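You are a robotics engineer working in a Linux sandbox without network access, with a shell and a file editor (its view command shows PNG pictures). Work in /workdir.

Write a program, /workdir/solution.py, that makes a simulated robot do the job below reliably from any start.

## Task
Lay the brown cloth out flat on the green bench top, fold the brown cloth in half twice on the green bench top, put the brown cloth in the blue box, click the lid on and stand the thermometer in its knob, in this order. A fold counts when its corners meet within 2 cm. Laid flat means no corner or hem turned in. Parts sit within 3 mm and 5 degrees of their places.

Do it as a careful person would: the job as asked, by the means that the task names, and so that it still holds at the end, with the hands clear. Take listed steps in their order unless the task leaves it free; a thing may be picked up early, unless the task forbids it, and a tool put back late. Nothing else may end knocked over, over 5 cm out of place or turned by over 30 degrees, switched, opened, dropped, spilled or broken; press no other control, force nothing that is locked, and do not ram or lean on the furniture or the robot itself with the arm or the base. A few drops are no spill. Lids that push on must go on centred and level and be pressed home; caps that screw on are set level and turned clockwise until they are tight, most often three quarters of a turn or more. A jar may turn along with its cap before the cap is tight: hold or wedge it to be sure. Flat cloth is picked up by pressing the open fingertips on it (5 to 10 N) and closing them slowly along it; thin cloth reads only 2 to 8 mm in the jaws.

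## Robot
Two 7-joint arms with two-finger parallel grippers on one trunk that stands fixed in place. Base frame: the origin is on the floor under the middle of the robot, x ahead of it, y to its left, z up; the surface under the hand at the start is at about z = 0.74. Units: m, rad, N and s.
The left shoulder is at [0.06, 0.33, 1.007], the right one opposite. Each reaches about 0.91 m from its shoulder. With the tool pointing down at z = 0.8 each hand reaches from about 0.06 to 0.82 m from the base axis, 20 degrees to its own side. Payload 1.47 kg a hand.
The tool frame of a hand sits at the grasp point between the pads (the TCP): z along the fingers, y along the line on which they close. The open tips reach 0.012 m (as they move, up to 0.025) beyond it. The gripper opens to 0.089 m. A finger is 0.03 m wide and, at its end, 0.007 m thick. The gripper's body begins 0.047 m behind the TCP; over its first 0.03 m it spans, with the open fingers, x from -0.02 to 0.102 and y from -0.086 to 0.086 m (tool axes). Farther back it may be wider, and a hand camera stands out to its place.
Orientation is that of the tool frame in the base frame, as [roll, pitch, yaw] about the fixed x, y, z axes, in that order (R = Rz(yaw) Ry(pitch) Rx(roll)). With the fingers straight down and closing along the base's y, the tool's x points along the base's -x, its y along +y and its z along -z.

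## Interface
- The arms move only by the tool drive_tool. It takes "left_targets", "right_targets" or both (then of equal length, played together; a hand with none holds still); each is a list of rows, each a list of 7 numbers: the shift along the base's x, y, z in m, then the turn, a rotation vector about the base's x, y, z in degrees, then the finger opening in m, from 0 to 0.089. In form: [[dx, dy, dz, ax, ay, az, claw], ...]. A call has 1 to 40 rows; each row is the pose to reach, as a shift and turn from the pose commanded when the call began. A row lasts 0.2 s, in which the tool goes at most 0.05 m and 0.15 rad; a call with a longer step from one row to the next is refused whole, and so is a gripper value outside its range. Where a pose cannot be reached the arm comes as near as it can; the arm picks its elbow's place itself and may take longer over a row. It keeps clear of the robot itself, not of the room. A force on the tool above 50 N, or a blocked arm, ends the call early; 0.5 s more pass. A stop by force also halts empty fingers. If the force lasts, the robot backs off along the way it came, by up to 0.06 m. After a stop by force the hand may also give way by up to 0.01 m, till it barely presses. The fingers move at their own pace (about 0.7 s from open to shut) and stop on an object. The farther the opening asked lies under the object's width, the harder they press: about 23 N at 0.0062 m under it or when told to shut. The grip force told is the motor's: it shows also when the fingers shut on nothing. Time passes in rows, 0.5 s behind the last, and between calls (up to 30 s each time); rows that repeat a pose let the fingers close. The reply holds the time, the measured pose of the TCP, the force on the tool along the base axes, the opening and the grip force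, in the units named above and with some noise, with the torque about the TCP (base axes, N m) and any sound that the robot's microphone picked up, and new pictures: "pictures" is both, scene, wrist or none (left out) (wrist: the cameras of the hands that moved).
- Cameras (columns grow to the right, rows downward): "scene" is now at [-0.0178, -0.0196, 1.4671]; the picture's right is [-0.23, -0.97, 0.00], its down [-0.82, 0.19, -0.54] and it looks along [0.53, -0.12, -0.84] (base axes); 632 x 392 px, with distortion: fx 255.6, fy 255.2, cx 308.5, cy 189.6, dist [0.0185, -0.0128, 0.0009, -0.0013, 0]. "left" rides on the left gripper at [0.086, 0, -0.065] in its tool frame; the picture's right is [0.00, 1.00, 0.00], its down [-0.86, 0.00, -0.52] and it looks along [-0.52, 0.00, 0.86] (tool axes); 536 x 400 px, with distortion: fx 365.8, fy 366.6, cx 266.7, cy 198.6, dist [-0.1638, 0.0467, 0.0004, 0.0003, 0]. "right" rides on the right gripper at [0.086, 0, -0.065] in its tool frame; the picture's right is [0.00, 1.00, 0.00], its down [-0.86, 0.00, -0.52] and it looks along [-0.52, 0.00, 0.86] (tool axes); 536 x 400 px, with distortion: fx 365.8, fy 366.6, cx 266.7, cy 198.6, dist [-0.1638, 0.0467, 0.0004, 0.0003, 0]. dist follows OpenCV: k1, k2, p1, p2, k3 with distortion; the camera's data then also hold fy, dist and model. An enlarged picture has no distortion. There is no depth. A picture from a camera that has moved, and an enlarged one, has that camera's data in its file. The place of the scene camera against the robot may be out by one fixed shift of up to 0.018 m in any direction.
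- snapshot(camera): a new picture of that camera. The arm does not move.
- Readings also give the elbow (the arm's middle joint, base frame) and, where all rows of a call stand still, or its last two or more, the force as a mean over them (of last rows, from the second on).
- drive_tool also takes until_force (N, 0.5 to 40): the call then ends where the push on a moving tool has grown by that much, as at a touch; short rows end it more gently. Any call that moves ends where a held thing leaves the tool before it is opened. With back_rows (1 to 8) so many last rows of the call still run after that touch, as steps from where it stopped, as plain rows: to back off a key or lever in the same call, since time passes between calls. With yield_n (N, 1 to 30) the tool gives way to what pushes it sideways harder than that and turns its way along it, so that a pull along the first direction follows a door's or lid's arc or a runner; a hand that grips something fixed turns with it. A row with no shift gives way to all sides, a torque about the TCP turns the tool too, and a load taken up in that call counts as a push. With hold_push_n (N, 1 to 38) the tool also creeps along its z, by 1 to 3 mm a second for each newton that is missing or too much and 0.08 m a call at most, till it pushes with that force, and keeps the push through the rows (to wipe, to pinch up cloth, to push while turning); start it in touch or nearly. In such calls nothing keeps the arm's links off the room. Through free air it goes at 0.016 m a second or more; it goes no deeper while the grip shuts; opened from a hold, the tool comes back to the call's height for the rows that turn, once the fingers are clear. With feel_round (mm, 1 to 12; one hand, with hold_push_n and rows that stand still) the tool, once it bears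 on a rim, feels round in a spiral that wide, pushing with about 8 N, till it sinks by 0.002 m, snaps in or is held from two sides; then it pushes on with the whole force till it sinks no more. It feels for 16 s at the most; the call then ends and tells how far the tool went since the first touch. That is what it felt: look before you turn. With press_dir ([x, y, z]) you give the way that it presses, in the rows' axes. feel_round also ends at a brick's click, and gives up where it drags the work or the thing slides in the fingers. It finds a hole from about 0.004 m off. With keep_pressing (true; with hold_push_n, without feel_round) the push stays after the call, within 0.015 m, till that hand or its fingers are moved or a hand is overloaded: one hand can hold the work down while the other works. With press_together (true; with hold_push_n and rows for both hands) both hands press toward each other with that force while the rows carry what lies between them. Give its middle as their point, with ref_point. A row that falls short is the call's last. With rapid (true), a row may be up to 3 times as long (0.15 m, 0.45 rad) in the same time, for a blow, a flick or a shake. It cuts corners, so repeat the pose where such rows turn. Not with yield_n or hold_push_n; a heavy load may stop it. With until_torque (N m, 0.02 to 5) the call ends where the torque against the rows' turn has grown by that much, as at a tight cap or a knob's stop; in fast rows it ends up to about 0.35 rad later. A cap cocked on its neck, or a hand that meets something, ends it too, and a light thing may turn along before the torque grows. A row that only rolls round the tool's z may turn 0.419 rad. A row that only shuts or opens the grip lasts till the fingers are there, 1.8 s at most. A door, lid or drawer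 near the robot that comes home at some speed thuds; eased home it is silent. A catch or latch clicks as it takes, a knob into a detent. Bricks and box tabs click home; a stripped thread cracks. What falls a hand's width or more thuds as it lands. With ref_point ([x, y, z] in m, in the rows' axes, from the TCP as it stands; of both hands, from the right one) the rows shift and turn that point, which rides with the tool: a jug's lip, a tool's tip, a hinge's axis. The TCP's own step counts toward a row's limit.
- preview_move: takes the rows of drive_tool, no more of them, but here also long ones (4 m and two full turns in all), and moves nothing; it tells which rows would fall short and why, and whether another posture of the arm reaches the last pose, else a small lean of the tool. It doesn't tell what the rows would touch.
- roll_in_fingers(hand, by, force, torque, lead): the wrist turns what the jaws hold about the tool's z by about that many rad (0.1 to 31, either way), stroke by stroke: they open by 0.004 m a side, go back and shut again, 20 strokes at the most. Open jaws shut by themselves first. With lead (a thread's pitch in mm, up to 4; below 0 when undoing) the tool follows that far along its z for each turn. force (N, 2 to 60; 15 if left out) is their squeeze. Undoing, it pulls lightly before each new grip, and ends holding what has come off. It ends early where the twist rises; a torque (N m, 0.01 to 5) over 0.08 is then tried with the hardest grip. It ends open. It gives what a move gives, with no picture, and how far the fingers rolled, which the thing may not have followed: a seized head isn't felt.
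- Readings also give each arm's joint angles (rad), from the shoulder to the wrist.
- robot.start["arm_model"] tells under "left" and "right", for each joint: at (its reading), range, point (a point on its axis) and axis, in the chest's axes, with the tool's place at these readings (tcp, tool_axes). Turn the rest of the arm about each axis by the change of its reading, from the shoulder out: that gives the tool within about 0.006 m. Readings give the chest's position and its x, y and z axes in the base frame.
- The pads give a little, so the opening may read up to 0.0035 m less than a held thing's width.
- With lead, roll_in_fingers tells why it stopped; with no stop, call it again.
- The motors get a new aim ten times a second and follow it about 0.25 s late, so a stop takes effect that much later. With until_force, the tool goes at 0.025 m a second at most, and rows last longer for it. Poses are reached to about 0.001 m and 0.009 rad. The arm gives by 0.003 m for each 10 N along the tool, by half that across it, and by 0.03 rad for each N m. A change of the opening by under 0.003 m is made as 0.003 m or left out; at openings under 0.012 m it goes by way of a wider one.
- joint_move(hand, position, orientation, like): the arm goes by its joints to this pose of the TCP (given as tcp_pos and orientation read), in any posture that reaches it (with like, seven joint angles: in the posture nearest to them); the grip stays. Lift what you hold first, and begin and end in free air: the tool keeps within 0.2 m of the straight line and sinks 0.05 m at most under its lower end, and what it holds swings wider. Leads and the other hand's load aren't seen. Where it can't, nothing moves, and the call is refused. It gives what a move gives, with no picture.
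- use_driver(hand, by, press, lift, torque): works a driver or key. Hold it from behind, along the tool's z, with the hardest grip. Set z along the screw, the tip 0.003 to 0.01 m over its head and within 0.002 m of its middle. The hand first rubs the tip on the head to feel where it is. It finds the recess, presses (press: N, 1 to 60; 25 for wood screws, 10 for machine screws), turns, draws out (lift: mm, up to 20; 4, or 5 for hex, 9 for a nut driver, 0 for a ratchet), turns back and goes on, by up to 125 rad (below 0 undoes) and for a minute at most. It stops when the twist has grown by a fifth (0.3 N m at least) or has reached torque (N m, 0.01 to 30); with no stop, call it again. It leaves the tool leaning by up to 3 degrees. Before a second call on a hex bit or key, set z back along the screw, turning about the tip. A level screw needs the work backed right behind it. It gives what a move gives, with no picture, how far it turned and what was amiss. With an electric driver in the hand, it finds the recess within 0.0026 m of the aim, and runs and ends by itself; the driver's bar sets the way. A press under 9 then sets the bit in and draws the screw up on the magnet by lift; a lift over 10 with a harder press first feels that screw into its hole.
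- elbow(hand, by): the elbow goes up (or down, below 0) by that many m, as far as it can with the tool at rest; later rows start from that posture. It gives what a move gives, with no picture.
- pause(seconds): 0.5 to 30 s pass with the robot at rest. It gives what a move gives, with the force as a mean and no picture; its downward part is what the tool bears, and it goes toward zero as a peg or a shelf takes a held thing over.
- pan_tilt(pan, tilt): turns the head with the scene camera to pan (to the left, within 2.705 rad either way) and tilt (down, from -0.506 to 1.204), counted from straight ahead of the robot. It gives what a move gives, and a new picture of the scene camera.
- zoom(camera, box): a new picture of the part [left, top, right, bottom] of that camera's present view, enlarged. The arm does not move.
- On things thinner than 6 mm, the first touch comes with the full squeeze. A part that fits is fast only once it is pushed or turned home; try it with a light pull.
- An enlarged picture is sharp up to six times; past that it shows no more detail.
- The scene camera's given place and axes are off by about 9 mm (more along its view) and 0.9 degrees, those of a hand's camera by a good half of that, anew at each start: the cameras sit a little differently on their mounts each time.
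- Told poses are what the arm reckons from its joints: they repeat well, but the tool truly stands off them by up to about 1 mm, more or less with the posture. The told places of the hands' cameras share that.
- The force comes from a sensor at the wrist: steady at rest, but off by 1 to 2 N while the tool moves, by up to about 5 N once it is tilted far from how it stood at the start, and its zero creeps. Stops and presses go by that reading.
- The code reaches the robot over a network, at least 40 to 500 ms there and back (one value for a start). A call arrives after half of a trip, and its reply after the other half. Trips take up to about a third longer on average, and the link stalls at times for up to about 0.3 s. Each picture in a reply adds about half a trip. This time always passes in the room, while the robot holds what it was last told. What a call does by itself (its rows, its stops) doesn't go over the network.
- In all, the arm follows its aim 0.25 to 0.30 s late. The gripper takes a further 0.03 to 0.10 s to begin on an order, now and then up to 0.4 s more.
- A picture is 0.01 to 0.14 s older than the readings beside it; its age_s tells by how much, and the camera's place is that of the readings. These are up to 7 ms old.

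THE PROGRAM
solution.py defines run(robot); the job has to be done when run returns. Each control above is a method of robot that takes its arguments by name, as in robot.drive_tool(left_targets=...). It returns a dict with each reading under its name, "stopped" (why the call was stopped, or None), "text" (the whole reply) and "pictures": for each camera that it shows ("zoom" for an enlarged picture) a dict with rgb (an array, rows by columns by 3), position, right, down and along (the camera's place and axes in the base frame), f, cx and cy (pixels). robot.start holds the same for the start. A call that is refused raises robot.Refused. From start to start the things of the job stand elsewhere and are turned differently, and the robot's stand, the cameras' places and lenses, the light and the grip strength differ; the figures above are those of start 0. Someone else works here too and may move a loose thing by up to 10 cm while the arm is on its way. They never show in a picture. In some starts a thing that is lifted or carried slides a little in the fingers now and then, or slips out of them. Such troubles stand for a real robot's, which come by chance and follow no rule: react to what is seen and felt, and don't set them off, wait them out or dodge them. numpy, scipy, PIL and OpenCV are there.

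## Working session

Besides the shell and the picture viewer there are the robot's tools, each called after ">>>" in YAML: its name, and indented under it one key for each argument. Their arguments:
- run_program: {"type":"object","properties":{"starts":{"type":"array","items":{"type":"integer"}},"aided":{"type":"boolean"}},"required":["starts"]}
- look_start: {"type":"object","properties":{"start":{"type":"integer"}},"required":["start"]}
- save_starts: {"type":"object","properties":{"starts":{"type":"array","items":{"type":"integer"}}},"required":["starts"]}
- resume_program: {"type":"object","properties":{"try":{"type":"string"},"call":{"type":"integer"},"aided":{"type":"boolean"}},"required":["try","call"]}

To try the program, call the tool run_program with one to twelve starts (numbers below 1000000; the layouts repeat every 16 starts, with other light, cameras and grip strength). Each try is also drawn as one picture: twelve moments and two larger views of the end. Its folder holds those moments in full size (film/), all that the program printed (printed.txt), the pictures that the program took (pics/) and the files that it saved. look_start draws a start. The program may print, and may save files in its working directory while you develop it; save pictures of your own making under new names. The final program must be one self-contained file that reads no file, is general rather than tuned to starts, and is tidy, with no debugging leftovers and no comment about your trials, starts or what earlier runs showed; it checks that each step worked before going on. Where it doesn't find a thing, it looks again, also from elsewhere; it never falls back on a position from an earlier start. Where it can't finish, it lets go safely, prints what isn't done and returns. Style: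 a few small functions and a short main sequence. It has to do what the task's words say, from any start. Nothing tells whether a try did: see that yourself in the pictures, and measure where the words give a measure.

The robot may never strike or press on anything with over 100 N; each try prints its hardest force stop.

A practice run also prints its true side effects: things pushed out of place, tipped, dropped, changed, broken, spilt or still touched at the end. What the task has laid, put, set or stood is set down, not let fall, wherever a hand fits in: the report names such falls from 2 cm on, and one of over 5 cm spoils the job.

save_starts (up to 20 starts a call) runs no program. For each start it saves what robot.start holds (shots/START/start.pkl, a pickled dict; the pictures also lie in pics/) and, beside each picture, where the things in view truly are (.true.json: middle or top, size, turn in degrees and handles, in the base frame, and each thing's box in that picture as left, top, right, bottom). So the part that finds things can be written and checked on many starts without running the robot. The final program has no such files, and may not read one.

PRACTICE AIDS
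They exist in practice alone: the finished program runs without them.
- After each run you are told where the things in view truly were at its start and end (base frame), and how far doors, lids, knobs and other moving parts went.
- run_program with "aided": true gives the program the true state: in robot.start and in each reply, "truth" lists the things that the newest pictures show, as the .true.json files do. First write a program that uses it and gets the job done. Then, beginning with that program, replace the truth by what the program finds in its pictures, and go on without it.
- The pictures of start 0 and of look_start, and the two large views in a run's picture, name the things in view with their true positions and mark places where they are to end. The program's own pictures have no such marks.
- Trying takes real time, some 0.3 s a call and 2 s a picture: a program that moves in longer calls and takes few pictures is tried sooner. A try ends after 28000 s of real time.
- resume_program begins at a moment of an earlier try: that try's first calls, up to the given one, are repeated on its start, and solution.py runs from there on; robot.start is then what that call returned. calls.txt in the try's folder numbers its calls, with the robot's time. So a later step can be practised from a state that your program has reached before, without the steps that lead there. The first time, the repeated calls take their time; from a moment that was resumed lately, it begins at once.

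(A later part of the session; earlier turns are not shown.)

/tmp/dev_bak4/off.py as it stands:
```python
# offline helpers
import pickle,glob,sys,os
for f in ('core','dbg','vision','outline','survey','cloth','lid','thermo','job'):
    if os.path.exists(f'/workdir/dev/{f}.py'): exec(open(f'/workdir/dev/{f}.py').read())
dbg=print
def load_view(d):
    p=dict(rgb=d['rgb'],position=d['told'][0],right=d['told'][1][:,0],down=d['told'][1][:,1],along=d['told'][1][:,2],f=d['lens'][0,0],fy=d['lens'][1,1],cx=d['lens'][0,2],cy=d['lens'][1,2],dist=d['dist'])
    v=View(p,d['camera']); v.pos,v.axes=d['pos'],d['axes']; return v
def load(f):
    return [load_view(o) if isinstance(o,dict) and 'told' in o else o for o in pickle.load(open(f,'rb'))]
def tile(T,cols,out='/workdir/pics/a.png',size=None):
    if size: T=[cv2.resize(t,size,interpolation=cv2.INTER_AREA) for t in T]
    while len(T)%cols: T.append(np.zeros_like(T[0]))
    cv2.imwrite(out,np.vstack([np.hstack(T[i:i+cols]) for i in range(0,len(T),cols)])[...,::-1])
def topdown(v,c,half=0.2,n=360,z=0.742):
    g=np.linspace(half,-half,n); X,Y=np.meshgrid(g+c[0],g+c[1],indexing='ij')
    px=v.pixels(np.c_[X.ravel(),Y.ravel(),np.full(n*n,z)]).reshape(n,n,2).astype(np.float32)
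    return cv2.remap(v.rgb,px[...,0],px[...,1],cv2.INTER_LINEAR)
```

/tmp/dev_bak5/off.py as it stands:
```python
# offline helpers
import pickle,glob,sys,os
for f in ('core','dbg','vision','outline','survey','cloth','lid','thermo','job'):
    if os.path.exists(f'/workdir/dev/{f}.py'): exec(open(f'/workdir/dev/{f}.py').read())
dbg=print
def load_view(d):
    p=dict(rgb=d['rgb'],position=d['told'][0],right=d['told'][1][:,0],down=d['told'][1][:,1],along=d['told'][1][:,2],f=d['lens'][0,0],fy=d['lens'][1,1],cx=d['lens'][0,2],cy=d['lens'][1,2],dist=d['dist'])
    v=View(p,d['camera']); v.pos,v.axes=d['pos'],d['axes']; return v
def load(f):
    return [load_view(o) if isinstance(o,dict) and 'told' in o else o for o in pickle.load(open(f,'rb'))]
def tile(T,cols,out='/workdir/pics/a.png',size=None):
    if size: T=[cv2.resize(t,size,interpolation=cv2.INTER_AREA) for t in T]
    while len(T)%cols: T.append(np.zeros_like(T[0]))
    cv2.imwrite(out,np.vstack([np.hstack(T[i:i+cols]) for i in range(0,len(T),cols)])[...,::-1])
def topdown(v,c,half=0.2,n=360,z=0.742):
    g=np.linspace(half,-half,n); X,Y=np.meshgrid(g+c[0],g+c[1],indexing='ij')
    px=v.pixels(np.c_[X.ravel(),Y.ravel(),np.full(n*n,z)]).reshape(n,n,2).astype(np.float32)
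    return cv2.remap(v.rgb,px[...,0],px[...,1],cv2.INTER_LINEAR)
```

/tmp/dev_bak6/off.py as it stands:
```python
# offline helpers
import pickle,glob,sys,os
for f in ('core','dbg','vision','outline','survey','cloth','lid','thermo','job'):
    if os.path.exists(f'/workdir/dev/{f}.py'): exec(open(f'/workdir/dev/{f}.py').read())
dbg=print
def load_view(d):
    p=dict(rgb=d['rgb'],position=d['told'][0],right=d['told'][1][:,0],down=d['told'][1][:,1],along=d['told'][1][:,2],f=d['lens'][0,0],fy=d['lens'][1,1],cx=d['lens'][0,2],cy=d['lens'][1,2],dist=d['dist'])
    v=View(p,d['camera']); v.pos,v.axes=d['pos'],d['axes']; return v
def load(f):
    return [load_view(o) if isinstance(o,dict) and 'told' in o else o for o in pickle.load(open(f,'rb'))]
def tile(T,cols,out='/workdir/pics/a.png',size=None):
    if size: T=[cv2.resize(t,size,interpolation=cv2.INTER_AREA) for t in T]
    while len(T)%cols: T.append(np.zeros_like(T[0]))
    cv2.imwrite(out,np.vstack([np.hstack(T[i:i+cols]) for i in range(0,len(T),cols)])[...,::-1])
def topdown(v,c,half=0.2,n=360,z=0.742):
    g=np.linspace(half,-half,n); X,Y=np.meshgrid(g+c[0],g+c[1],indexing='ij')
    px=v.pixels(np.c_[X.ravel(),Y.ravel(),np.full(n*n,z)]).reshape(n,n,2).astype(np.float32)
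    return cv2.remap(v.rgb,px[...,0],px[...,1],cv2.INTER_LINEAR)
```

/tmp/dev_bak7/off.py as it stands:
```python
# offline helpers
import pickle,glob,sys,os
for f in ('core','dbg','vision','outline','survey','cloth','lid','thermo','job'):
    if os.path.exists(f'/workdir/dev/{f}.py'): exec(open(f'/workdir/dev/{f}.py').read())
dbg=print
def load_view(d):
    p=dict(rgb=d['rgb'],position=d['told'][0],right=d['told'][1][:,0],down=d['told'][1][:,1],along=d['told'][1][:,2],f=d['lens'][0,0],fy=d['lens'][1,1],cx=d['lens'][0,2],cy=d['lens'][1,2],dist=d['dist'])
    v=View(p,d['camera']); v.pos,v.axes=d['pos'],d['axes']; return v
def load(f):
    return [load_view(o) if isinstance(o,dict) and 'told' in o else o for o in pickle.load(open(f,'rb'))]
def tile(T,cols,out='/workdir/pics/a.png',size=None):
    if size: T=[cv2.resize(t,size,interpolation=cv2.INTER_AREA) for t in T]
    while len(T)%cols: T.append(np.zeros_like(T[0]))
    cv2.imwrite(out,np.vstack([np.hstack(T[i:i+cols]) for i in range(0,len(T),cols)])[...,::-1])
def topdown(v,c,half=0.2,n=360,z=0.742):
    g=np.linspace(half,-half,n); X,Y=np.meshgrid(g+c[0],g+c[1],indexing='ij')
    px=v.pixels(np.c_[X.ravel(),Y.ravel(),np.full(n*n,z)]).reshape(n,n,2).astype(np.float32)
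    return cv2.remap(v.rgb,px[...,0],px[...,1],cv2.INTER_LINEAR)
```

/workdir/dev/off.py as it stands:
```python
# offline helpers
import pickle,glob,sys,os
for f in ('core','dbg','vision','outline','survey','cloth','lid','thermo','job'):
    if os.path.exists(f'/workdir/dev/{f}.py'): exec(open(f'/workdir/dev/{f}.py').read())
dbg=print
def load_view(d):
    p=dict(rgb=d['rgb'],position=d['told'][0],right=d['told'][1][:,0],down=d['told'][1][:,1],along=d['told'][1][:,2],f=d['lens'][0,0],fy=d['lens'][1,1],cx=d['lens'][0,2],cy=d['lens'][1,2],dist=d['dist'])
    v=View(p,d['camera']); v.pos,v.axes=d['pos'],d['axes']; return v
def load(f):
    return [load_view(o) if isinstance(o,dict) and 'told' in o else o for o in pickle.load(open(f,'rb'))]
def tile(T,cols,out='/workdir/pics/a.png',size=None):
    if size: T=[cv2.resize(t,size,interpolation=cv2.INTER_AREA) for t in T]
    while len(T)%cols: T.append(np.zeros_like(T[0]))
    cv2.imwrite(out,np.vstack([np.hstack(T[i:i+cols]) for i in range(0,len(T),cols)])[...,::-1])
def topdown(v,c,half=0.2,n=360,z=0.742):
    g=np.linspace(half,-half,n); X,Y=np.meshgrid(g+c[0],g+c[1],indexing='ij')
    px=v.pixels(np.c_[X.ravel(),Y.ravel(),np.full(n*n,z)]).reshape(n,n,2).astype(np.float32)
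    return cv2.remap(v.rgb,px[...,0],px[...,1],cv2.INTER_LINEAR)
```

>>> run_program:
  starts: [0,1,2,3,4,5,6,7,8,9,10,11]
  aided: true

```text
start 0: the program ran to its end; ended at 540 s after 244 calls; force stops 0; side effects: none; picture: runs/047_start0/film.png
truly, at the start (base frame, m): brown cloth middle [0.44, -0.105, 0.758], its own corners [[0.477, -0.031, 0.741], [0.545, -0.1, 0.742], [0.331, -0.171, 0.741], [0.345, 0.009, 0.742]], 33% lying open; green bench top top [0.6, -0.1, 0.74], turned -90.0 degrees; blue box top [0.47, -0.425, 0.798], turned -90.0 degrees; thermometer middle [0.311, 0.16, 0.76], turned 68.0 degrees; white lid middle [0.599, 0.144, 0.76], turned 70.0 degrees; blue box middle [0.47, -0.425, 0.791], turned -90.0 degrees; thermometer stand middle [0.33, 0.225, 0.758], turned -90.0 degrees
truly, at the end (base frame, m): brown cloth middle [0.483, -0.064, 0.745], its own corners [[0.617, -0.1, 0.741], [0.337, -0.214, 0.741], [0.315, 0.002, 0.741], [0.592, -0.068, 0.741]], 69% lying open; green bench top top [0.6, -0.1, 0.74], turned -90.0 degrees; blue box top [0.47, -0.425, 0.798], turned -90.0 degrees; thermometer middle [0.311, 0.16, 0.76], turned 68.0 degrees; white lid middle [0.6, 0.285, 0.76], turned 90.0 degrees; blue box middle [0.47, -0.425, 0.791], turned -90.0 degrees; thermometer stand middle [0.33, 0.225, 0.758], turned -90.0 degrees
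Trouble: the cloth does not come out neat

start 1: the program ran to its end; ended at 240 s after 123 calls; force stops 0; side effects: none; picture: runs/047_start1/film.png
truly, at the start (base frame, m): brown cloth middle [0.533, 0.068, 0.755], its own corners [[0.577, 0.116, 0.741], [0.644, 0.084, 0.744], [0.451, -0.044, 0.741], [0.462, 0.175, 0.742]], 37% lying open; green bench top top [0.65, 0.05, 0.74], turned -90.0 degrees; blue box top [0.52, -0.275, 0.798], turned -90.0 degrees; thermometer middle [0.434, 0.282, 0.76], turned -84.0 degrees; white lid middle [0.706, 0.415, 0.76], turned -58.0 degrees; blue box middle [0.52, -0.275, 0.791], turned -90.0 degrees; thermometer stand middle [0.386, 0.375, 0.758], turned -94.0 degrees
truly, at the end (base frame, m):

start 2: the program ran to its end; ended at 462 s after 217 calls; force stops 0; side effects: none; picture: runs/047_start2/film.png
truly, at the start (base frame, m): brown cloth middle [0.513, -0.011, 0.757], its own corners [[0.579, 0.024, 0.741], [0.617, -0.043, 0.747], [0.4, -0.076, 0.741], [0.486, 0.124, 0.741]], 35% lying open; green bench top top [0.7, 0.05, 0.74], turned -90.0 degrees; blue box top [0.57, -0.275, 0.798], turned -90.0 degrees; thermometer middle [0.541, 0.241, 0.76], turned -147.0 degrees; white lid middle [0.756, 0.336, 0.76], turned 8.0 degrees; blue box middle [0.57, -0.275, 0.791], turned -90.0 degrees; thermometer stand middle [0.43, 0.375, 0.758], turned -90.0 degrees
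truly, at the end (base frame, m): brown cloth middle [0.569, -0.279, 0.802], its own corners [[0.649, -0.19, 0.804], [0.638, -0.213, 0.82], [0.644, -0.227, 0.819], [0.641, -0.188, 0.803]], 27% lying open; green bench top top [0.7, 0.05, 0.74], turned -90.0 degrees; blue box top [0.57, -0.275, 0.798], turned -90.0 degrees; thermometer middle [0.542, 0.378, 0.76], turned 134.0 degrees; white lid middle [0.736, 0.436, 0.76], turned 0.0 degrees; thermometer stand middle [0.43, 0.375, 0.758], turned -90.0 degrees; blue box middle [0.57, -0.275, 0.791], turned -90.0 degrees

start 3: the program ran to its end; ended at 597 s after 253 calls; force stops 0; side effects: none; picture: runs/047_start3/film.png
truly, at the start (base frame, m): brown cloth middle [0.485, 0.02, 0.756], its own corners [[0.538, 0.059, 0.741], [0.59, 0.013, 0.741], [0.404, -0.063, 0.741], [0.453, 0.128, 0.742]], 29% lying open; green bench top top [0.65, 0.05, 0.74], turned -90.0 degrees; blue box top [0.52, -0.275, 0.798], turned -90.0 degrees; thermometer middle [0.421, 0.217, 0.76], turned 108.0 degrees; white lid middle [0.707, 0.322, 0.76], turned 110.0 degrees; thermometer stand middle [0.38, 0.375, 0.758], turned -90.0 degrees; blue box middle [0.52, -0.275, 0.791], turned -90.0 degrees
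truly, at the end (base frame, m): brown cloth middle [0.469, 0.031, 0.742], its own corners [[0.63, -0.129, 0.746], [0.587, 0.15, 0.741], [0.31, 0.197, 0.748], [0.308, -0.125, 0.744]], 97% lying open; green bench top top [0.65, 0.05, 0.74], turned -90.0 degrees; blue box top [0.52, -0.275, 0.798], turned -90.0 degrees; thermometer middle [0.481, 0.377, 0.76], turned 28.0 degrees; white lid middle [0.707, 0.441, 0.76], turned 90.0 degrees; thermometer stand middle [0.38, 0.375, 0.758], turned -90.0 degrees; blue box middle [0.52, -0.275, 0.791], turned -90.0 degrees
Trouble: the cloth does not come out neat

start 4: the program ran to its end; ended at 323 s after 164 calls; force stops 0; side effects: none; picture: runs/047_start4/film.png
truly, at the start (base frame, m): brown cloth middle [0.487, -0.034, 0.757], its own corners [[0.529, 0.016, 0.741], [0.589, -0.031, 0.741], [0.406, -0.157, 0.742], [0.424, 0.081, 0.742]], 33% lying open; green bench top top [0.6, 0.0, 0.74], turned -90.0 degrees; blue box top [0.47, -0.325, 0.798], turned -90.0 degrees; thermometer middle [0.302, 0.284, 0.768], turned 79.0 degrees; white lid middle [0.588, 0.375, 0.76], turned 116.0 degrees; thermometer stand middle [0.324, 0.321, 0.758], turned -111.0 degrees; blue box middle [0.47, -0.325, 0.791], turned -90.0 degrees
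truly, at the end (base frame, m): brown cloth middle [0.453, -0.022, 0.741], its own corners [[0.292, 0.145, 0.748], [0.562, 0.083, 0.741], [0.609, -0.186, 0.745], [0.287, -0.18, 0.746]], 97% lying open; green bench top top [0.6, 0.0, 0.74], turned -90.0 degrees; blue box top [0.47, -0.325, 0.798], turned -90.0 degrees; thermometer middle [0.302, 0.284, 0.768], turned 79.0 degrees; white lid middle [0.588, 0.393, 0.76], turned 95.0 degrees; blue box middle [0.47, -0.325, 0.791], turned -90.0 degrees; thermometer stand middle [0.324, 0.321, 0.758], turned -111.0 degrees
Trouble: the cloth does not come out neat

start 5: the program crashed; ended at 309 s after 156 calls; force stops 0; side effects: none; picture: runs/047_start5/film.png
truly, at the start (base frame, m): brown cloth middle [0.443, -0.038, 0.755], its own corners [[0.5, 0.003, 0.741], [0.547, -0.057, 0.749], [0.336, -0.086, 0.741], [0.395, 0.085, 0.742]], 30% lying open; green bench top top [0.6, 0.0, 0.74], turned -90.0 degrees; blue box top [0.47, -0.325, 0.798], turned -90.0 degrees; thermometer middle [0.325, 0.114, 0.76], turned 130.0 degrees; white lid middle [0.54, 0.387, 0.76], turned 111.0 degrees; thermometer stand middle [0.309, 0.218, 0.758], turned -95.0 degrees; blue box middle [0.47, -0.325, 0.791], turned -90.0 degrees
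truly, at the end (base frame, m): brown cloth middle [0.642, 0.014, 0.744], its own corners [[0.705, -0.077, 0.747], [0.693, -0.071, 0.761], [0.705, -0.071, 0.744], [0.705, -0.078, 0.745]], 26% lying open; green bench top top [0.6, 0.0, 0.74], turned -90.0 degrees; blue box top [0.47, -0.325, 0.798], turned -90.0 degrees; thermometer middle [0.324, 0.334, 0.76], turned 50.0 degrees; white lid middle [0.54, 0.387, 0.76], turned 90.0 degrees; blue box middle [0.47, -0.325, 0.791], turned -90.0 degrees
Trouble: it found no way there; nothing moved
Traceback (most recent call last):
  File "solution.py", line 1552, in persist
    step(rig, world)
    ~~~~^^^^^^^^^^^^
  File "solution.py", line 1523, in pack_cloth
    rig.park()
    ~~~~~~~~^^
  File "solution.py", line 190, in park
    self.reset_posture(hand)
    ~~~~~~~~~~~~~~~~~~^^^^^^
  File "solution.py", line 163, in reset_posture
    self.call("joint_move", hand=hand, position=goal.pos.tolist(),
    ~~~~~~~~~^^^^^^^^^^^^^^^^^^^^^^^^^^^^^^^^^^^^^^^^^^^^^^^^^^^^^
  File "solution.py", line 106, in call
    self.last = {**self.last, **getattr(self.robot, name)(**args)}
                                ~~~~~~~~~~~~~~~~~~~~~~~~~^^^^^^^^
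Refused: it found no way there; nothing moved

During handling of the above exception, another exception occurred:

Traceback (most recent call last):
  File "solution.py", line 1575, in run
    if not persist(rig, world, step, tries): return
           ~~~~~~~^^^^^^^^^^^^^^^^^^^^^^^^^
  File "solution.py", line 1560, in persist
    rig.park()
    ~~~~~~~~^^
  File "solution.py", line 190, in park
    self.reset_posture(hand)
    ~~~~~~~~~~~~~~~~~~^^^^^^
  File "solution.py", line 163, in reset_posture
    self.call("joint_move", hand=hand, position=goal.pos.tolist(),
    ~~~~~~~~~^^^^^^^^^^^^^^^^^^^^^^^^^^^^^^^^^^^^^^^^^^^^^^^^^^^^^
  File "solution.py", line 106, in call
    self.last = {**self.last, **getattr(self.robot, name)(**args)}
                                ~~~~~~~~~~~~~~~~~~~~~~~~~^^^^^^^^
Refused: it found no way there; nothing moved

start 6: the program ran to its end; ended at 379 s after 180 calls; force stops 0; side effects: none; picture: runs/047_start6/film.png
truly, at the start (base frame, m): brown cloth middle [0.515, 0.082, 0.756], its own corners [[0.569, 0.121, 0.741], [0.618, 0.088, 0.752], [0.45, -0.022, 0.741], [0.506, 0.191, 0.742]], 33% lying open; green bench top top [0.65, 0.05, 0.74], turned -90.0 degrees; blue box top [0.52, -0.275, 0.798], turned -90.0 degrees; thermometer middle [0.492, 0.308, 0.76], turned 58.0 degrees; white lid middle [0.773, 0.264, 0.76], turned -107.0 degrees; blue box middle [0.52, -0.275, 0.791], turned -90.0 degrees; thermometer stand middle [0.38, 0.375, 0.758], turned -90.0 degrees
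truly, at the end (base frame, m): brown cloth middle [0.509, 0.083, 0.742], its own corners [[0.673, -0.077, 0.749], [0.349, -0.083, 0.742], [0.344, 0.241, 0.746], [0.667, 0.243, 0.742]], 98% lying open; green bench top top [0.65, 0.05, 0.74], turned -90.0 degrees; blue box top [0.52, -0.275, 0.798], turned -90.0 degrees; thermometer middle [0.492, 0.308, 0.76], turned 58.0 degrees; white lid middle [0.733, 0.443, 0.76], turned -90.0 degrees; thermometer stand middle [0.38, 0.375, 0.758], turned -90.0 degrees; blue box middle [0.52, -0.275, 0.791], turned -90.0 degrees
Trouble: the cloth does not come out neat

start 7: the program ran to its end; ended at 356 s after 160 calls; force stops 0; side effects: none; picture: runs/047_start7/film.png
truly, at the start (base frame, m): brown cloth middle [0.442, 0.07, 0.758], its own corners [[0.457, 0.14, 0.741], [0.532, 0.1, 0.741], [0.34, -0.013, 0.741], [0.354, 0.171, 0.742]], 31% lying open; green bench top top [0.6, 0.05, 0.74], turned -90.0 degrees; blue box top [0.47, -0.275, 0.798], turned -90.0 degrees; thermometer middle [0.291, 0.289, 0.76], turned -15.0 degrees; white lid middle [0.652, 0.374, 0.76], turned 45.0 degrees; blue box middle [0.47, -0.275, 0.791], turned -90.0 degrees; thermometer stand middle [0.341, 0.375, 0.758], turned -81.0 degrees
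truly, at the end (base frame, m):

start 8: the program ran to its end; ended at 485 s after 216 calls; force stops 0; side effects: none; picture: runs/047_start8/film.png
truly, at the start (base frame, m): brown cloth middle [0.397, 0.034, 0.757], its own corners [[0.457, 0.062, 0.741], [0.497, -0.005, 0.743], [0.279, 0.01, 0.741], [0.369, 0.16, 0.742]], 31% lying open; green bench top top [0.55, 0.05, 0.74], turned -90.0 degrees; blue box top [0.42, -0.275, 0.798], turned -90.0 degrees; thermometer middle [0.298, 0.465, 0.76], turned 0.0 degrees; white lid middle [0.584, 0.379, 0.76], turned -17.0 degrees; blue box middle [0.42, -0.275, 0.791], turned -90.0 degrees; thermometer stand middle [0.28, 0.375, 0.758], turned -90.0 degrees
truly, at the end (base frame, m): brown cloth middle [0.627, 0.074, 0.745], its own corners [[0.676, -0.028, 0.743], [0.68, -0.012, 0.746], [0.682, -0.019, 0.756], [0.659, -0.028, 0.741]], 26% lying open; green bench top top [0.55, 0.05, 0.74], turned -90.0 degrees; blue box top [0.42, -0.275, 0.798], turned -90.0 degrees; thermometer middle [0.298, 0.465, 0.76], turned 0.0 degrees; white lid middle [0.585, 0.44, 0.76], turned 0.0 degrees; thermometer stand middle [0.28, 0.375, 0.758], turned -90.0 degrees; blue box middle [0.42, -0.275, 0.791], turned -90.0 degrees
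Trouble: the cloth does not come out neat

start 9: the program ran to its end; ended at 351 s after 159 calls; force stops 0; side effects: none; picture: runs/047_start9/film.png
truly, at the start (base frame, m): brown cloth middle [0.428, 0.004, 0.756], its own corners [[0.463, 0.061, 0.741], [0.537, 0.034, 0.744], [0.334, -0.088, 0.743], [0.336, 0.098, 0.742]], 32% lying open; green bench top top [0.6, 0.05, 0.74], turned -90.0 degrees; blue box top [0.47, -0.275, 0.798], turned -90.0 degrees; thermometer middle [0.362, 0.386, 0.768], turned -112.0 degrees; white lid middle [0.626, 0.288, 0.76], turned 164.0 degrees; blue box middle [0.47, -0.275, 0.791], turned -90.0 degrees; thermometer stand middle [0.372, 0.415, 0.758], turned -94.0 degrees
truly, at the end (base frame, m): brown cloth middle [0.588, 0.035, 0.743], its own corners [[0.746, 0.203, 0.741], [0.733, -0.075, 0.741], [0.434, -0.13, 0.742], [0.471, 0.107, 0.743]], 89% lying open; green bench top top [0.6, 0.05, 0.74], turned -90.0 degrees; blue box top [0.47, -0.275, 0.798], turned -90.0 degrees; thermometer middle [0.362, 0.386, 0.768], turned -112.0 degrees; white lid middle [0.624, 0.448, 0.76], turned 179.0 degrees; thermometer stand middle [0.372, 0.415, 0.758], turned -94.0 degrees; blue box middle [0.47, -0.275, 0.791], turned -90.0 degrees
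Trouble: the cloth does not come out neat

start 10: the program ran to its end; ended at 296 s after 130 calls; force stops 0; side effects: none; picture: runs/047_start10/film.png
truly, at the start (base frame, m): brown cloth middle [0.505, 0.051, 0.755], its own corners [[0.572, 0.099, 0.743], [0.612, 0.021, 0.743], [0.38, -0.008, 0.744], [0.436, 0.173, 0.742]], 33% lying open; green bench top top [0.65, 0.05, 0.74], turned -90.0 degrees; blue box top [0.52, -0.275, 0.798], turned -90.0 degrees; thermometer middle [0.445, 0.469, 0.76], turned -170.0 degrees; white lid middle [0.701, 0.223, 0.76], turned 80.0 degrees; thermometer stand middle [0.38, 0.375, 0.758], turned -90.0 degrees; blue box middle [0.52, -0.275, 0.791], turned -90.0 degrees
truly, at the end (base frame, m): brown cloth middle [0.518, -0.274, 0.802], its own corners [[0.586, -0.19, 0.813], [0.592, -0.216, 0.818], [0.589, -0.187, 0.799], [0.592, -0.187, 0.803]], 26% lying open; green bench top top [0.65, 0.05, 0.74], turned -90.0 degrees; blue box top [0.52, -0.275, 0.798], turned -90.0 degrees; thermometer middle [0.445, 0.469, 0.76], turned -170.0 degrees; white lid middle [0.722, 0.443, 0.76], turned 80.0 degrees; thermometer stand middle [0.38, 0.375, 0.758], turned -90.0 degrees; blue box middle [0.52, -0.275, 0.791], turned -90.0 degrees

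start 11: the program ran to its end; ended at 515 s after 232 calls; force stops 0; side effects: none; picture: runs/047_start11/film.png
truly, at the start (base frame, m): brown cloth middle [0.58, 0.005, 0.756], its own corners [[0.616, 0.06, 0.741], [0.668, 0.025, 0.741], [0.488, -0.059, 0.741], [0.506, 0.12, 0.742]], 31% lying open; green bench top top [0.7, 0.0, 0.74], turned -90.0 degrees; blue box top [0.57, -0.325, 0.798], turned -90.0 degrees; thermometer middle [0.431, 0.18, 0.76], turned 160.0 degrees; white lid middle [0.677, 0.335, 0.76], turned 147.0 degrees; blue box middle [0.57, -0.325, 0.791], turned -90.0 degrees; thermometer stand middle [0.43, 0.325, 0.758], turned -90.0 degrees
truly, at the end (base frame, m): brown cloth middle [0.525, 0.024, 0.742], its own corners [[0.378, 0.195, 0.748], [0.642, 0.17, 0.741], [0.623, -0.133, 0.741], [0.355, -0.126, 0.741]], 89% lying open; green bench top top [0.7, 0.0, 0.74], turned -90.0 degrees; blue box top [0.57, -0.325, 0.798], turned -90.0 degrees; thermometer middle [0.51, 0.418, 0.76], turned 76.0 degrees; white lid middle [0.697, 0.395, 0.76], turned -180.0 degrees; thermometer stand middle [0.43, 0.325, 0.758], turned -90.0 degrees; blue box middle [0.57, -0.325, 0.791], turned -90.0 degrees
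Trouble: the cloth does not come out neat
```

```bash
cd /workdir; python3 folds.py 047; python3 dig.py 047 | grep -v VARIANT | cut -c1-150
```

```text
047_1   fold1 2.3/2.3 2.3/2.3>None  top-bottom (near,far): out -218  20 along -27  72  z   0   1   0   3  3D 219  74
047_1   fold2 7.2/2.9 2.9/2.9>None  x  44 110 -72 -82 | y  33   1  92 -127 | z   0   3   1   0  3D 232 2D 232 {slean=3.2, rock=7, linset=0.035
047_1   miss  7.5 5.2>None  x  44 110 -72 -82 | y  33   1  92 -127 | z   0   3   1   0  3D 232 2D 232 {grip=hem, bite4=0.036, lean4=5.5, rock4=9
047_2   fold1 2.4/4.4 2.4/2.4>None  top-bottom (near,far): out   4  13 along   4  -1  z   0   0  14  21  3D   6  15
047_2   fold2 8.0/8.4 8.0/8.4>None  x   7   9  -5 -10 | y   4  -2  -1  -0 | z   0   2  19  20  3D 27 2D 19 {slean=3, linset=0.035, bite=0.034
047_2   box   4.4 3.2>None  x  -2   6  -5   1 | y  16  14  -8 -22 | z   0   1  17  16  3D 42 2D 39 {grip=crease, bite4=0.03, lean4=6, rock4=9
047_3   fold1 2.5/2.5 2.5/2.5>None  top-bottom (near,far): out  -5   9 along   0   2  z   0   0   0   2  3D   5   9
047_3   fold2 4.3/1.9 1.9/1.9>None  x  41  40 -99  19 | y -36 -44 118 -36 | z   0   2   7   3  3D 214 2D 213 {slean=3.2, rock=7
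047_5   fold1 3.9/4.4 2.3/2.3>None  top-bottom (near,far): out   4   7 along   3   2  z   0  11   4   5  3D  12   7
047_7   fold1 2.9/3.2 2.9/2.9>None  top-bottom (near,far): out -26 -46 along 277 315  z   0   7   6   9  3D 278 318
047_7   fold2 3.8/4.5 1.9/2.6>None  x   5   2 -10   4 | y -11  -1  14  -2 | z   0   0  15   5  3D 33 2D 29 {slean=3.2, rock=7, linset=0.035
047_7   miss  3.8 3.8>None  x   5   2 -10   4 | y -11  -1  14  -2 | z   0   0  15   5  3D 33 2D 29 {grip=corner, bite4=0.045, lean4=5, rock4=9
047_8   fold1 5.6/6.5 1.9/2.5>None  top-bottom (near,far): out  -6  -7 along  17  15  z   0   6   0   2  3D  19  17
047_10  fold1 3.8/2.4 2.4/2.4>None  top-bottom (near,far): out   7   5 along   0  -1  z   0   6   0   8  3D   9  10
047_10  fold2 3.2/5.9 3.2/5.9>None  x   4   2   2  -8 | y  -0  -6  -0   8 | z   0   2  15  20  3D 25 2D 17 {slean=3.2, rock=7, linset=0.035
047_10  box   3.8 3.5>None  x  -1   2  -4   2 | y   8   8   5 -21 | z   0   4  14  19  3D 35 2D 29 {grip=crease, bite4=0.03, lean4=6, rock4=9
== 047_start0
    -> open 0.33 diag 202 z[0, 1, 0, 1] | 015 019 022 | STAGE -1 real 76
    0.0 8.0 8.0 -> open 0.48 diag 274 z[1, 2, 0, 3] | 011 011 020 | STAGE -1 real 258
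    8.4 0.0 1.9 -> open 0.63 diag 268 z[0, 0, 0, 3] | 010 009 017 | STAGE -1 real 457
    3.4 0.0 2.7 -> open 0.7 diag 191 z[0, 0, 0, 0] | 072 060 010 | STAGE -3 real 698
    -> open 0.79 diag 198 z[0, 1, 0, 0] | 068 048 012 | STAGE -3 real 719
    -> open 0.8 diag 209 z[0, 1, 0, 0] | 066 047 009 | STAGE -1 real 746
    2.3 2.3 -> open 0.76 diag 193 z[0, 3, 0, 0] | 076 053 013 | STAGE -3 real 882
    -> open 0.8 diag 205 z[0, 3, 0, 0] | 080 053 010 | STAGE -1 real 905
    2.3/3.0 -> open 0.82 diag 223 z[3, 0, 0, 0] | 072 049 012 | STAGE -3 real 1029
    -> open 0.87 diag 232 z[2, 0, 4, 0] | 066 048 006 | STAGE -1 real 1059
    2.3 2.3 -> open 0.61 diag 268 z[0, 0, 0, 0] | 011 009 011 | STAGE -1 real 1222
    2.3 2.3 FAILED the cloth does not come out neat
== 047_start1
    -> open 0.37 diag 203 z[0, 3, 0, 1] | 096 082 014 | STAGE -1 real 117
    2.0/3.2 -> open 0.37 diag 203 z[0, 3, 0, 1] | 013 009 008 | STAGE -3 real 269
    -> open 0.37 diag 203 z[0, 3, 0, 1] | 005 003 004 | STAGE 0 real 300
    2.3/2.3 -> open 0.37 diag 203 z[0, 3, 0, 1] | 007 004 006 | STAGE 1 real 415
    2.9/2.9 -> open 0.37 diag 203 z[0, 3, 0, 1] | 006 004 004 | STAGE 2 real 521
== 047_start2
    -> open 0.35 diag 205 z[0, 6, 0, 0] | 035 062 019 | STAGE -1 real 115
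    2.0 0.0 0.0 2.0 -> open 0.71 diag 360 z[0, 20, 0, 9] | 016 014 014 | STAGE -3 real 369
    -> open 0.77 diag 356 z[0, 19, 0, 9] | 015 013 015 | STAGE -1 real 397
    2.4/2.4 -> open 1.0 diag 448 z[2, 0, 0, 10] | 008 009 002 | STAGE -3 real 515
    -> open 0.99 diag 453 z[2, 0, 0, 10] | 008 008 002 | STAGE -1 real 542
    3.6/0.8 2.4 -> open 0.95 diag 450 z[0, 0, 0, 9] | 007 006 006 | STAGE -3 real 677
    -> open 0.96 diag 451 z[0, 0, 0, 8] | 009 007 005 | STAGE -1 real 703
    1.2/2.8 2.0 -> open 0.95 diag 440 z[2, 0, 0, 4] | 017 019 010 | STAGE -3 real 830
    -> open 0.98 diag 454 z[2, 0, 0, 2] | 004 005 004 | STAGE 0 real 851
    2.4/2.4 -> pairs 15 | 005 004 010 | STAGE 1 real 968
    8.0/8.4 -> all 27 | 005 004 002 | STAGE 2 real 1060
    3.2 -> box all 42 top 0.82
== 047_start3
    -> open 0.29 diag 179 z[0, 0, 0, 1] | 026 047 019 | STAGE -1 real 109
    3.7 2.8 -> open 0.61 diag 255 z[0, 1, 0, 1] | 116 079 010 | STAGE -1 real 312
    2.8/2.5 -> open 0.97 diag 427 z[0, 2, 0, 1] | 024 018 006 | STAGE -3 real 419
    -> open 1.0 diag 451 z[0, 12, 0, 1] | 003 002 005 | STAGE 0 real 448
    2.5/2.5 -> pairs 9 | 003 002 004 | STAGE 1 real 564
    1.9/1.9 -> open 0.28 diag 22 z[3, 7, 0, 2] | 007 005 003 | STAGE -1 real 653
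    2.5 1.5 3.1 -> open 0.25 diag 21 z[13, 0, 6, 6] | 026 021 020 | STAGE -1 real 938
    0.0 7.7 2.5 -> open 0.25 diag 147 z[1, 0, 0, 1] | 062 045 021 | STAGE -1 real 1186
    4.3 3.1 -> open 0.5 diag 280 z[2, 6, 8, 0] | 021 019 007 | STAGE -1 real 1401
    2.5/0.0 3.7 -> open 0.53 diag 151 z[0, 0, 5, 1] | 047 053 022 | STAGE -1 real 1551
    1.5/2.8 1.9 -> open 0.9 diag 373 z[4, 1, 7, 3] | 013 010 004 | STAGE -3 real 1729
    FAILED the cloth does not come out neat
== 047_start4
    -> open 0.33 diag 199 z[0, 0, 1, 1] | 024 035 015 | STAGE -1 real 71
    2.0 2.3 -> open 0.81 diag 409 z[0, 0, 4, 4] | 002 006 020 | STAGE -3 real 235
    -> open 0.91 diag 406 z[0, 0, 2, 8] | 004 004 006 | STAGE -3 real 265
    -> open 0.91 diag 404 z[0, 0, 2, 7] | 006 005 008 | STAGE -1 real 297
    2.3/2.3 -> open 0.97 diag 374 z[4, 0, 3, 9] | 040 028 003 | STAGE -3 real 411
    -> open 0.97 diag 383 z[4, 0, 4, 5] | 035 025 003 | STAGE -1 real 441
    2.3/2.0 -> open 0.97 diag 376 z[5, 0, 4, 5] | 041 029 003 | STAGE -3 real 550
    -> open 0.97 diag 381 z[5, 0, 4, 4] | 038 026 002 | STAGE -1 real 581
    2.9/2.3 -> open 0.97 diag 377 z[5, 0, 4, 6] | 040 028 004 | STAGE -3 real 679
    -> open 0.97 diag 383 z[5, 0, 4, 3] | 038 027 002 | STAGE -1 real 702
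    2.3/2.3 -> open 0.97 diag 375 z[6, 0, 4, 8] | 040 029 003 | STAGE -3 real 799
    FAILED the cloth does not come out neat
== 047_start5
    -> open 0.3 diag 187 z[0, 8, 0, 1] | 036 041 016 | STAGE -1 real 107
    2.1 7.5 -> open 0.79 diag 307 z[0, 0, 3, 1] | 032 023 014 | STAGE -3 real 302
    -> open 0.84 diag 371 z[7, 0, 3, 1] | 017 014 011 | STAGE -3 real 335
    -> open 0.87 diag 374 z[8, 0, 7, 2] | 025 019 010 | STAGE -3 real 369
    -> open 0.88 diag 416 z[7, 0, 0, 2] | 004 010 010 | STAGE -1 real 398
    2.1/2.1 -> open 0.98 diag 447 z[5, 1, 2, 11] | 010 008 003 | STAGE -3 real 515
    -> open 0.99 diag 452 z[5, 1, 1, 10] | 009 008 003 | STAGE -2 real 548
    -> open 0.99 diag 455 z[5, 1, 1, 6] | 004 003 003 | STAGE 0 real 579
    2.3/2.3 -> pairs 12 | 006 004 007 | STAGE 1 real 692
    4.7/8.3 FAILED it found no way there; nothing moved
== 047_start6
    -> open 0.33 diag 152 z[0, 11, 0, 1] | 045 043 017 | STAGE -1 real 72
    1.9 2.6 -> open 0.78 diag 386 z[0, 21, 0, 0] | 003 024 020 | STAGE -3 real 272
    -> open 0.86 diag 394 z[0, 3, 0, 4] | 007 008 021 | STAGE -1 real 305
    2.6/0.0 2.6 -> open 0.88 diag 411 z[4, 9, 7, 0] | 018 013 027 | STAGE -3 real 475
    -> open 0.92 diag 437 z[3, 8, 0, 1] | 006 011 023 | STAGE -3 real 504
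    -> open 0.93 diag 437 z[3, 7, 0, 1] | 009 018 028 | STAGE -1 real 540
    1.3/2.9 2.6 -> open 0.91 diag 429 z[5, 0, 0, 1] | 006 005 039 | STAGE -1 real 707
    FAILED the left hand fell short of its aim
    -> open 0.91 diag 429 z[5, 0, 0, 1] | 006 005 040 | STAGE -1 real 721
    1.9/2.9 -> open 0.87 diag 425 z[7, 4, 0, 2] | 011 014 028 | STAGE -1 real 824
    1.9/2.6 -> open 0.91 diag 416 z[8, 3, 0, 0] | 008 011 022 | STAGE -3 real 903
    -> open 0.93 diag 416 z[7, 3, 0, 0] | 009 016 017 | STAGE -1 real 931
    2.6/1.9 FAILED the cloth does not come out neat
== 047_start7
    -> open 0.31 diag 192 z[0, 0, 0, 1] | 018 021 013 | STAGE -1 real 131
    3.2 2.6 -> open 0.31 diag 192 z[0, 0, 0, 1] | 017 010 033 | STAGE -3 real 325
    -> open 0.31 diag 192 z[0, 0, 0, 1] | 009 024 012 | STAGE -1 real 359
    2.6/1.9 -> open 0.92 diag 417 z[0, 7, 9, 6] | 014 016 019 | STAGE -3 real 475
    -> open 0.92 diag 417 z[0, 7, 9, 6] | 006 013 004 | STAGE -3 real 509
    -> open 0.92 diag 417 z[0, 7, 9, 6] | 005 005 003 | STAGE 0 real 542
    2.9/2.9 -> open 0.92 diag 417 z[0, 7, 9, 6] | 004 003 003 | STAGE 1 real 666
    1.9/2.6 -> all 33 | 005 004 003 | STAGE 2 real 771
== 047_start8
    -> open 0.31 diag 185 z[0, 2, 0, 1] | 031 036 018 | STAGE -1 real 78
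    1.2 2.5 5.6 -> open 0.39 diag 197 z[3, 0, 0, 0] | 012 010 023 | STAGE -1 real 316
    3.7/2.5 -> open 0.67 diag 346 z[7, 1, 7, 6] | 018 010 013 | STAGE -1 real 457
    4.7/4.3 -> open 0.66 diag 300 z[6, 0, 0, 9] | 033 023 017 | STAGE -1 real 576
    2.5 2.5 -> open 0.76 diag 329 z[2, 1, 27, 2] | 026 015 007 | STAGE -3 real 734
    -> open 0.88 diag 406 z[2, 0, 27, 1] | 014 013 014 | STAGE -1 real 761
    2.5 2.5 -> open 0.76 diag 328 z[3, 1, 24, 2] | 026 016 007 | STAGE -3 real 887
    -> open 0.89 diag 405 z[3, 0, 28, 2] | 014 012 015 | STAGE -1 real 913
    8.1/1.5 2.5 -> open 0.9 diag 423 z[2, 0, 23, 2] | 022 017 014 | STAGE -3 real 1043
    -> open 0.96 diag 443 z[2, 0, 22, 2] | 006 006 014 | STAGE 0 real 1072
    1.9/2.5 -> pairs 19 | 008 007 009 | STAGE 1 real 1193
    3.1/3.1 FAILED the cloth does not come out neat
== 047_start9
    -> open 0.32 diag 197 z[0, 3, 2, 1] | 043 031 018 | STAGE -1 real 75
    2.1 2.1 -> open 0.63 diag 215 z[0, 0, 0, 2] | 092 069 015 | STAGE -1 real 277
    4.8/3.6 -> open 0.82 diag 321 z[0, 0, 0, 0] | 020 013 015 | STAGE -3 real 401
    -> open 0.88 diag 339 z[0, 0, 0, 0] | 035 025 003 | STAGE -3 real 431
    -> open 0.88 diag 339 z[0, 0, 0, 0] | 035 024 005 | STAGE -1 real 462
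    2.3/3.2 -> open 0.89 diag 347 z[0, 0, 2, 0] | 037 025 025 | STAGE -3 real 588
    -> open 0.9 diag 347 z[0, 0, 0, 0] | 037 026 023 | STAGE -3 real 615
    -> open 0.91 diag 341 z[0, 0, 2, 0] | 037 025 009 | STAGE -1 real 642
    2.3/2.3 -> open 0.83 diag 320 z[0, 0, 3, 1] | 005 005 012 | STAGE -3 real 740
    -> open 0.87 diag 334 z[0, 0, 0, 1] | 018 015 012 | STAGE -3 real 763
    -> open 0.89 diag 316 z[0, 0, 2, 0] | 040 035 012 | STAGE -3 real 786
    FAILED the cloth does not come out neat
== 047_start10
    -> open 0.33 diag 220 z[2, 2, 3, 1] | 029 021 022 | STAGE -1 real 84
    1.8 2.4 -> open 0.82 diag 334 z[0, 4, 0, 9] | 016 014 018 | STAGE -3 real 276
    -> open 0.88 diag 393 z[0, 0, 0, 7] | 008 008 013 | STAGE -1 real 305
    2.4/2.4 -> open 0.97 diag 454 z[4, 1, 0, 4] | 005 003 003 | STAGE 0 real 423
    2.4/2.4 -> pairs 10 | 005 003 006 | STAGE 1 real 552
    3.2/5.9 -> all 25 | 004 003 003 | STAGE 2 real 654
    3.5 -> box all 35 top 0.824
== 047_start11
    -> open 0.31 diag 175 z[0, 0, 0, 1] | 026 042 015 | STAGE -1 real 118
    1.1 1.7 7.6 -> open 0.62 diag 313 z[0, 0, 0, 0] | 017 015 023 | STAGE -1 real 352
    9.2/2.0 -> open 0.77 diag 330 z[4, 0, 0, 0] | 022 015 023 | STAGE -3 real 478
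    -> open 0.83 diag 335 z[4, 0, 0, 1] | 021 014 016 | STAGE -3 real 517
    -> open 0.82 diag 336 z[4, 0, 0, 0] | 016 015 017 | STAGE -1 real 552
    2.0/2.8 FAILED the left hand fell short of its aim
    -> open 0.43 diag 91 z[42, 7, 4, 2] | 079 060 013 | STAGE -1 real 708
    5.3/8.1 -> open 0.5 diag 123 z[5, 8, 0, 1] | 119 070 021 | STAGE -1 real 845
    1.1/2.5 2.5 -> open 0.5 diag 88 z[1, 8, 0, 2] | 039 038 017 | STAGE -1 real 1007
    3.9 3.1 -> open 0.47 diag 77 z[5, 0, 0, 0] | 045 042 008 | STAGE -1 real 1261
    2.5/7.6 -> open 0.84 diag 367 z[3, 0, 9, 8] | 020 014 008 | STAGE -3 real 1395
    -> open 0.87 diag 391 z[3, 1, 0, 8] | 018 013 012 | STAGE -1 real 1422
    2.5/0.0 2.0 FAILED the cloth does not come out neat
```

```bash
cd /workdir && cat /tmp/seq.py; python3 /tmp/seq.py 11 180 047_start0 047_start4 047_start6 047_start9 047_start11 047_start8
```

```text
# seq.py COLS PX run:from-to ... : states with the pinches really taken (from the log) and true corners
exec(open('/workdir/dev/off.py').read())
import ast
T=[]; n=int(sys.argv[2])
for a in sys.argv[3:]:
    r,rg=(a.split(':')+['1-99'])[:2]; lo,hi=map(int,rg.split('-'))
    L=open(f'runs/{r}/log.txt').read().split('SEEN')[1:]
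    for k,(f,part) in enumerate(zip(sorted(glob.glob(f'runs/{r}/*_cloth.pkl')),L),1):
        if not lo<=k<=hi: continue
        v,line,tr=load(f)
        c=(line.max(0)+line.min(0))/2; half=0.19
        im=topdown(v,c,half,n); im=np.clip((im.astype(float)-25)*1.4,0,255).astype(np.uint8)
        px=lambda q:(int((half-(q[1]-c[1]))/2/half*n),int((half-(q[0]-c[0]))/2/half*n))
        if tr and 'own_corners' in tr:
            for j,Pt in enumerate(tr['own_corners']):
                p=px(v.on_plane(v.pixels([Pt]),0.742)[0])
                cv2.circle(im,p,2,(255,0,0),-1); cv2.putText(im,'%d z%d'%(j,(Pt[2]-0.741)*1000),(p[0]-25,p[1]-6+(18 if j%2 else 0)),0,0.38,(255,255,255),1)
        for l in part.split('\n'):
            if re.match(r'\[\d+\] go<pinch',l):
                for h,x,y,yaw,w in re.findall(r'\| (l|r) \[([-\d.]+), ([-\d.]+), [-\d.]+\] y(-?\d+) .*? w([\d.]+)',l):
                    p=np.array([float(x),float(y)]); d=direction(float(yaw)+90); e=across(d)
                    for s in(-1,1): cv2.line(im,px(p+s*d*float(w)/2-0.012*e),px(p+s*d*float(w)/2+0.012*e),(0,255,255) if h=='l' else (255,0,255),1)
        st=re.search(r'STAGE (\S+)',part)
        cv2.putText(im,'%s #%d s%s %s'%(r.replace('_start','_'),k,st and st.group(1),'FAIL' if 'FAILED' in part.split('DONE')[0] else ''),(3,12),0,0.4,(255,255,0),1); T.append(im)
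tile(T,int(sys.argv[1]))Traceback (most recent call last):
  File "/tmp/seq.py", line 2, in <module>
    exec(open('/workdir/dev/off.py').read())
    ~~~~^^^^^^^^^^^^^^^^^^^^^^^^^^^^^^^^^^^^
  File "<string>", line 4, in <module>
  File "<string>", line 46, in <module>
NameError: name 'first_fold' is not defined
```

View /workdir/pics/a.png

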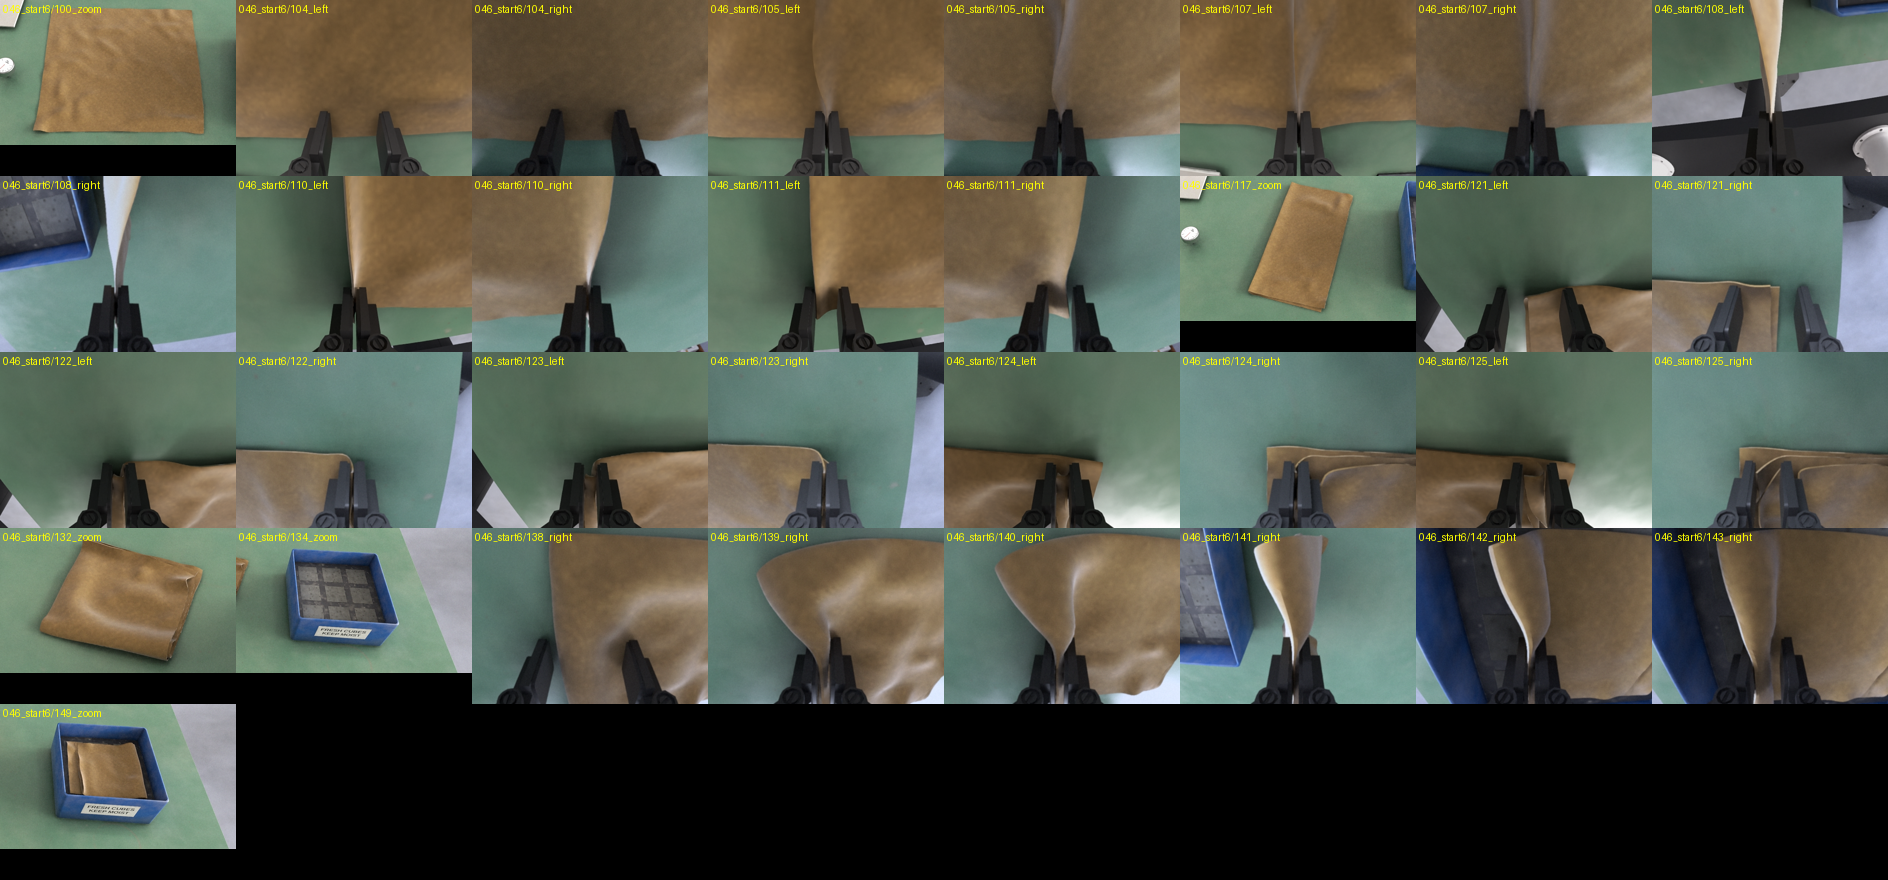

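```bash
cd /workdir && cat dev/off.py; sed -i "s/'cloth',/'cloth','fold',/" dev/off.py; python3 /tmp/seq.py 11 180 047_start0 047_start4 047_start6 047_start9 047_start11 047_start8
```

```text
# offline helpers
import pickle,glob,sys,os
for f in ('core','dbg','vision','outline','survey','cloth','lid','thermo','job'):
    if os.path.exists(f'/workdir/dev/{f}.py'): exec(open(f'/workdir/dev/{f}.py').read())
dbg=print
def load_view(d):
    p=dict(rgb=d['rgb'],position=d['told'][0],right=d['told'][1][:,0],down=d['told'][1][:,1],along=d['told'][1][:,2],f=d['lens'][0,0],fy=d['lens'][1,1],cx=d['lens'][0,2],cy=d['lens'][1,2],dist=d['dist'])
    v=View(p,d['camera']); v.pos,v.axes=d['pos'],d['axes']; return v
def load(f):
    return [load_view(o) if isinstance(o,dict) and 'told' in o else o for o in pickle.load(open(f,'rb'))]
def tile(T,cols,out='/workdir/pics/a.png',size=None):
    if size: T=[cv2.resize(t,size,interpolation=cv2.INTER_AREA) for t in T]
    while len(T)%cols: T.append(np.zeros_like(T[0]))
    cv2.imwrite(out,np.vstack([np.hstack(T[i:i+cols]) for i in range(0,len(T),cols)])[...,::-1])
def topdown(v,c,half=0.2,n=360,z=0.742):
    g=np.linspace(half,-half,n); X,Y=np.meshgrid(g+c[0],g+c[1],indexing='ij')
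    px=v.pixels(np.c_[X.ravel(),Y.ravel(),np.full(n*n,z)]).reshape(n,n,2).astype(np.float32)
    return cv2.remap(v.rgb,px[...,0],px[...,1],cv2.INTER_LINEAR)
```

```bash
cd /workdir && python3 /tmp/seq.py 11 180 047_start0 047_start4 047_start6 047_start9 047_start11 047_start8; ls -la pics/a.png
```

```text
-rw-r--r-- 1 agent agent 3578050 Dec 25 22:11 pics/a.png
```

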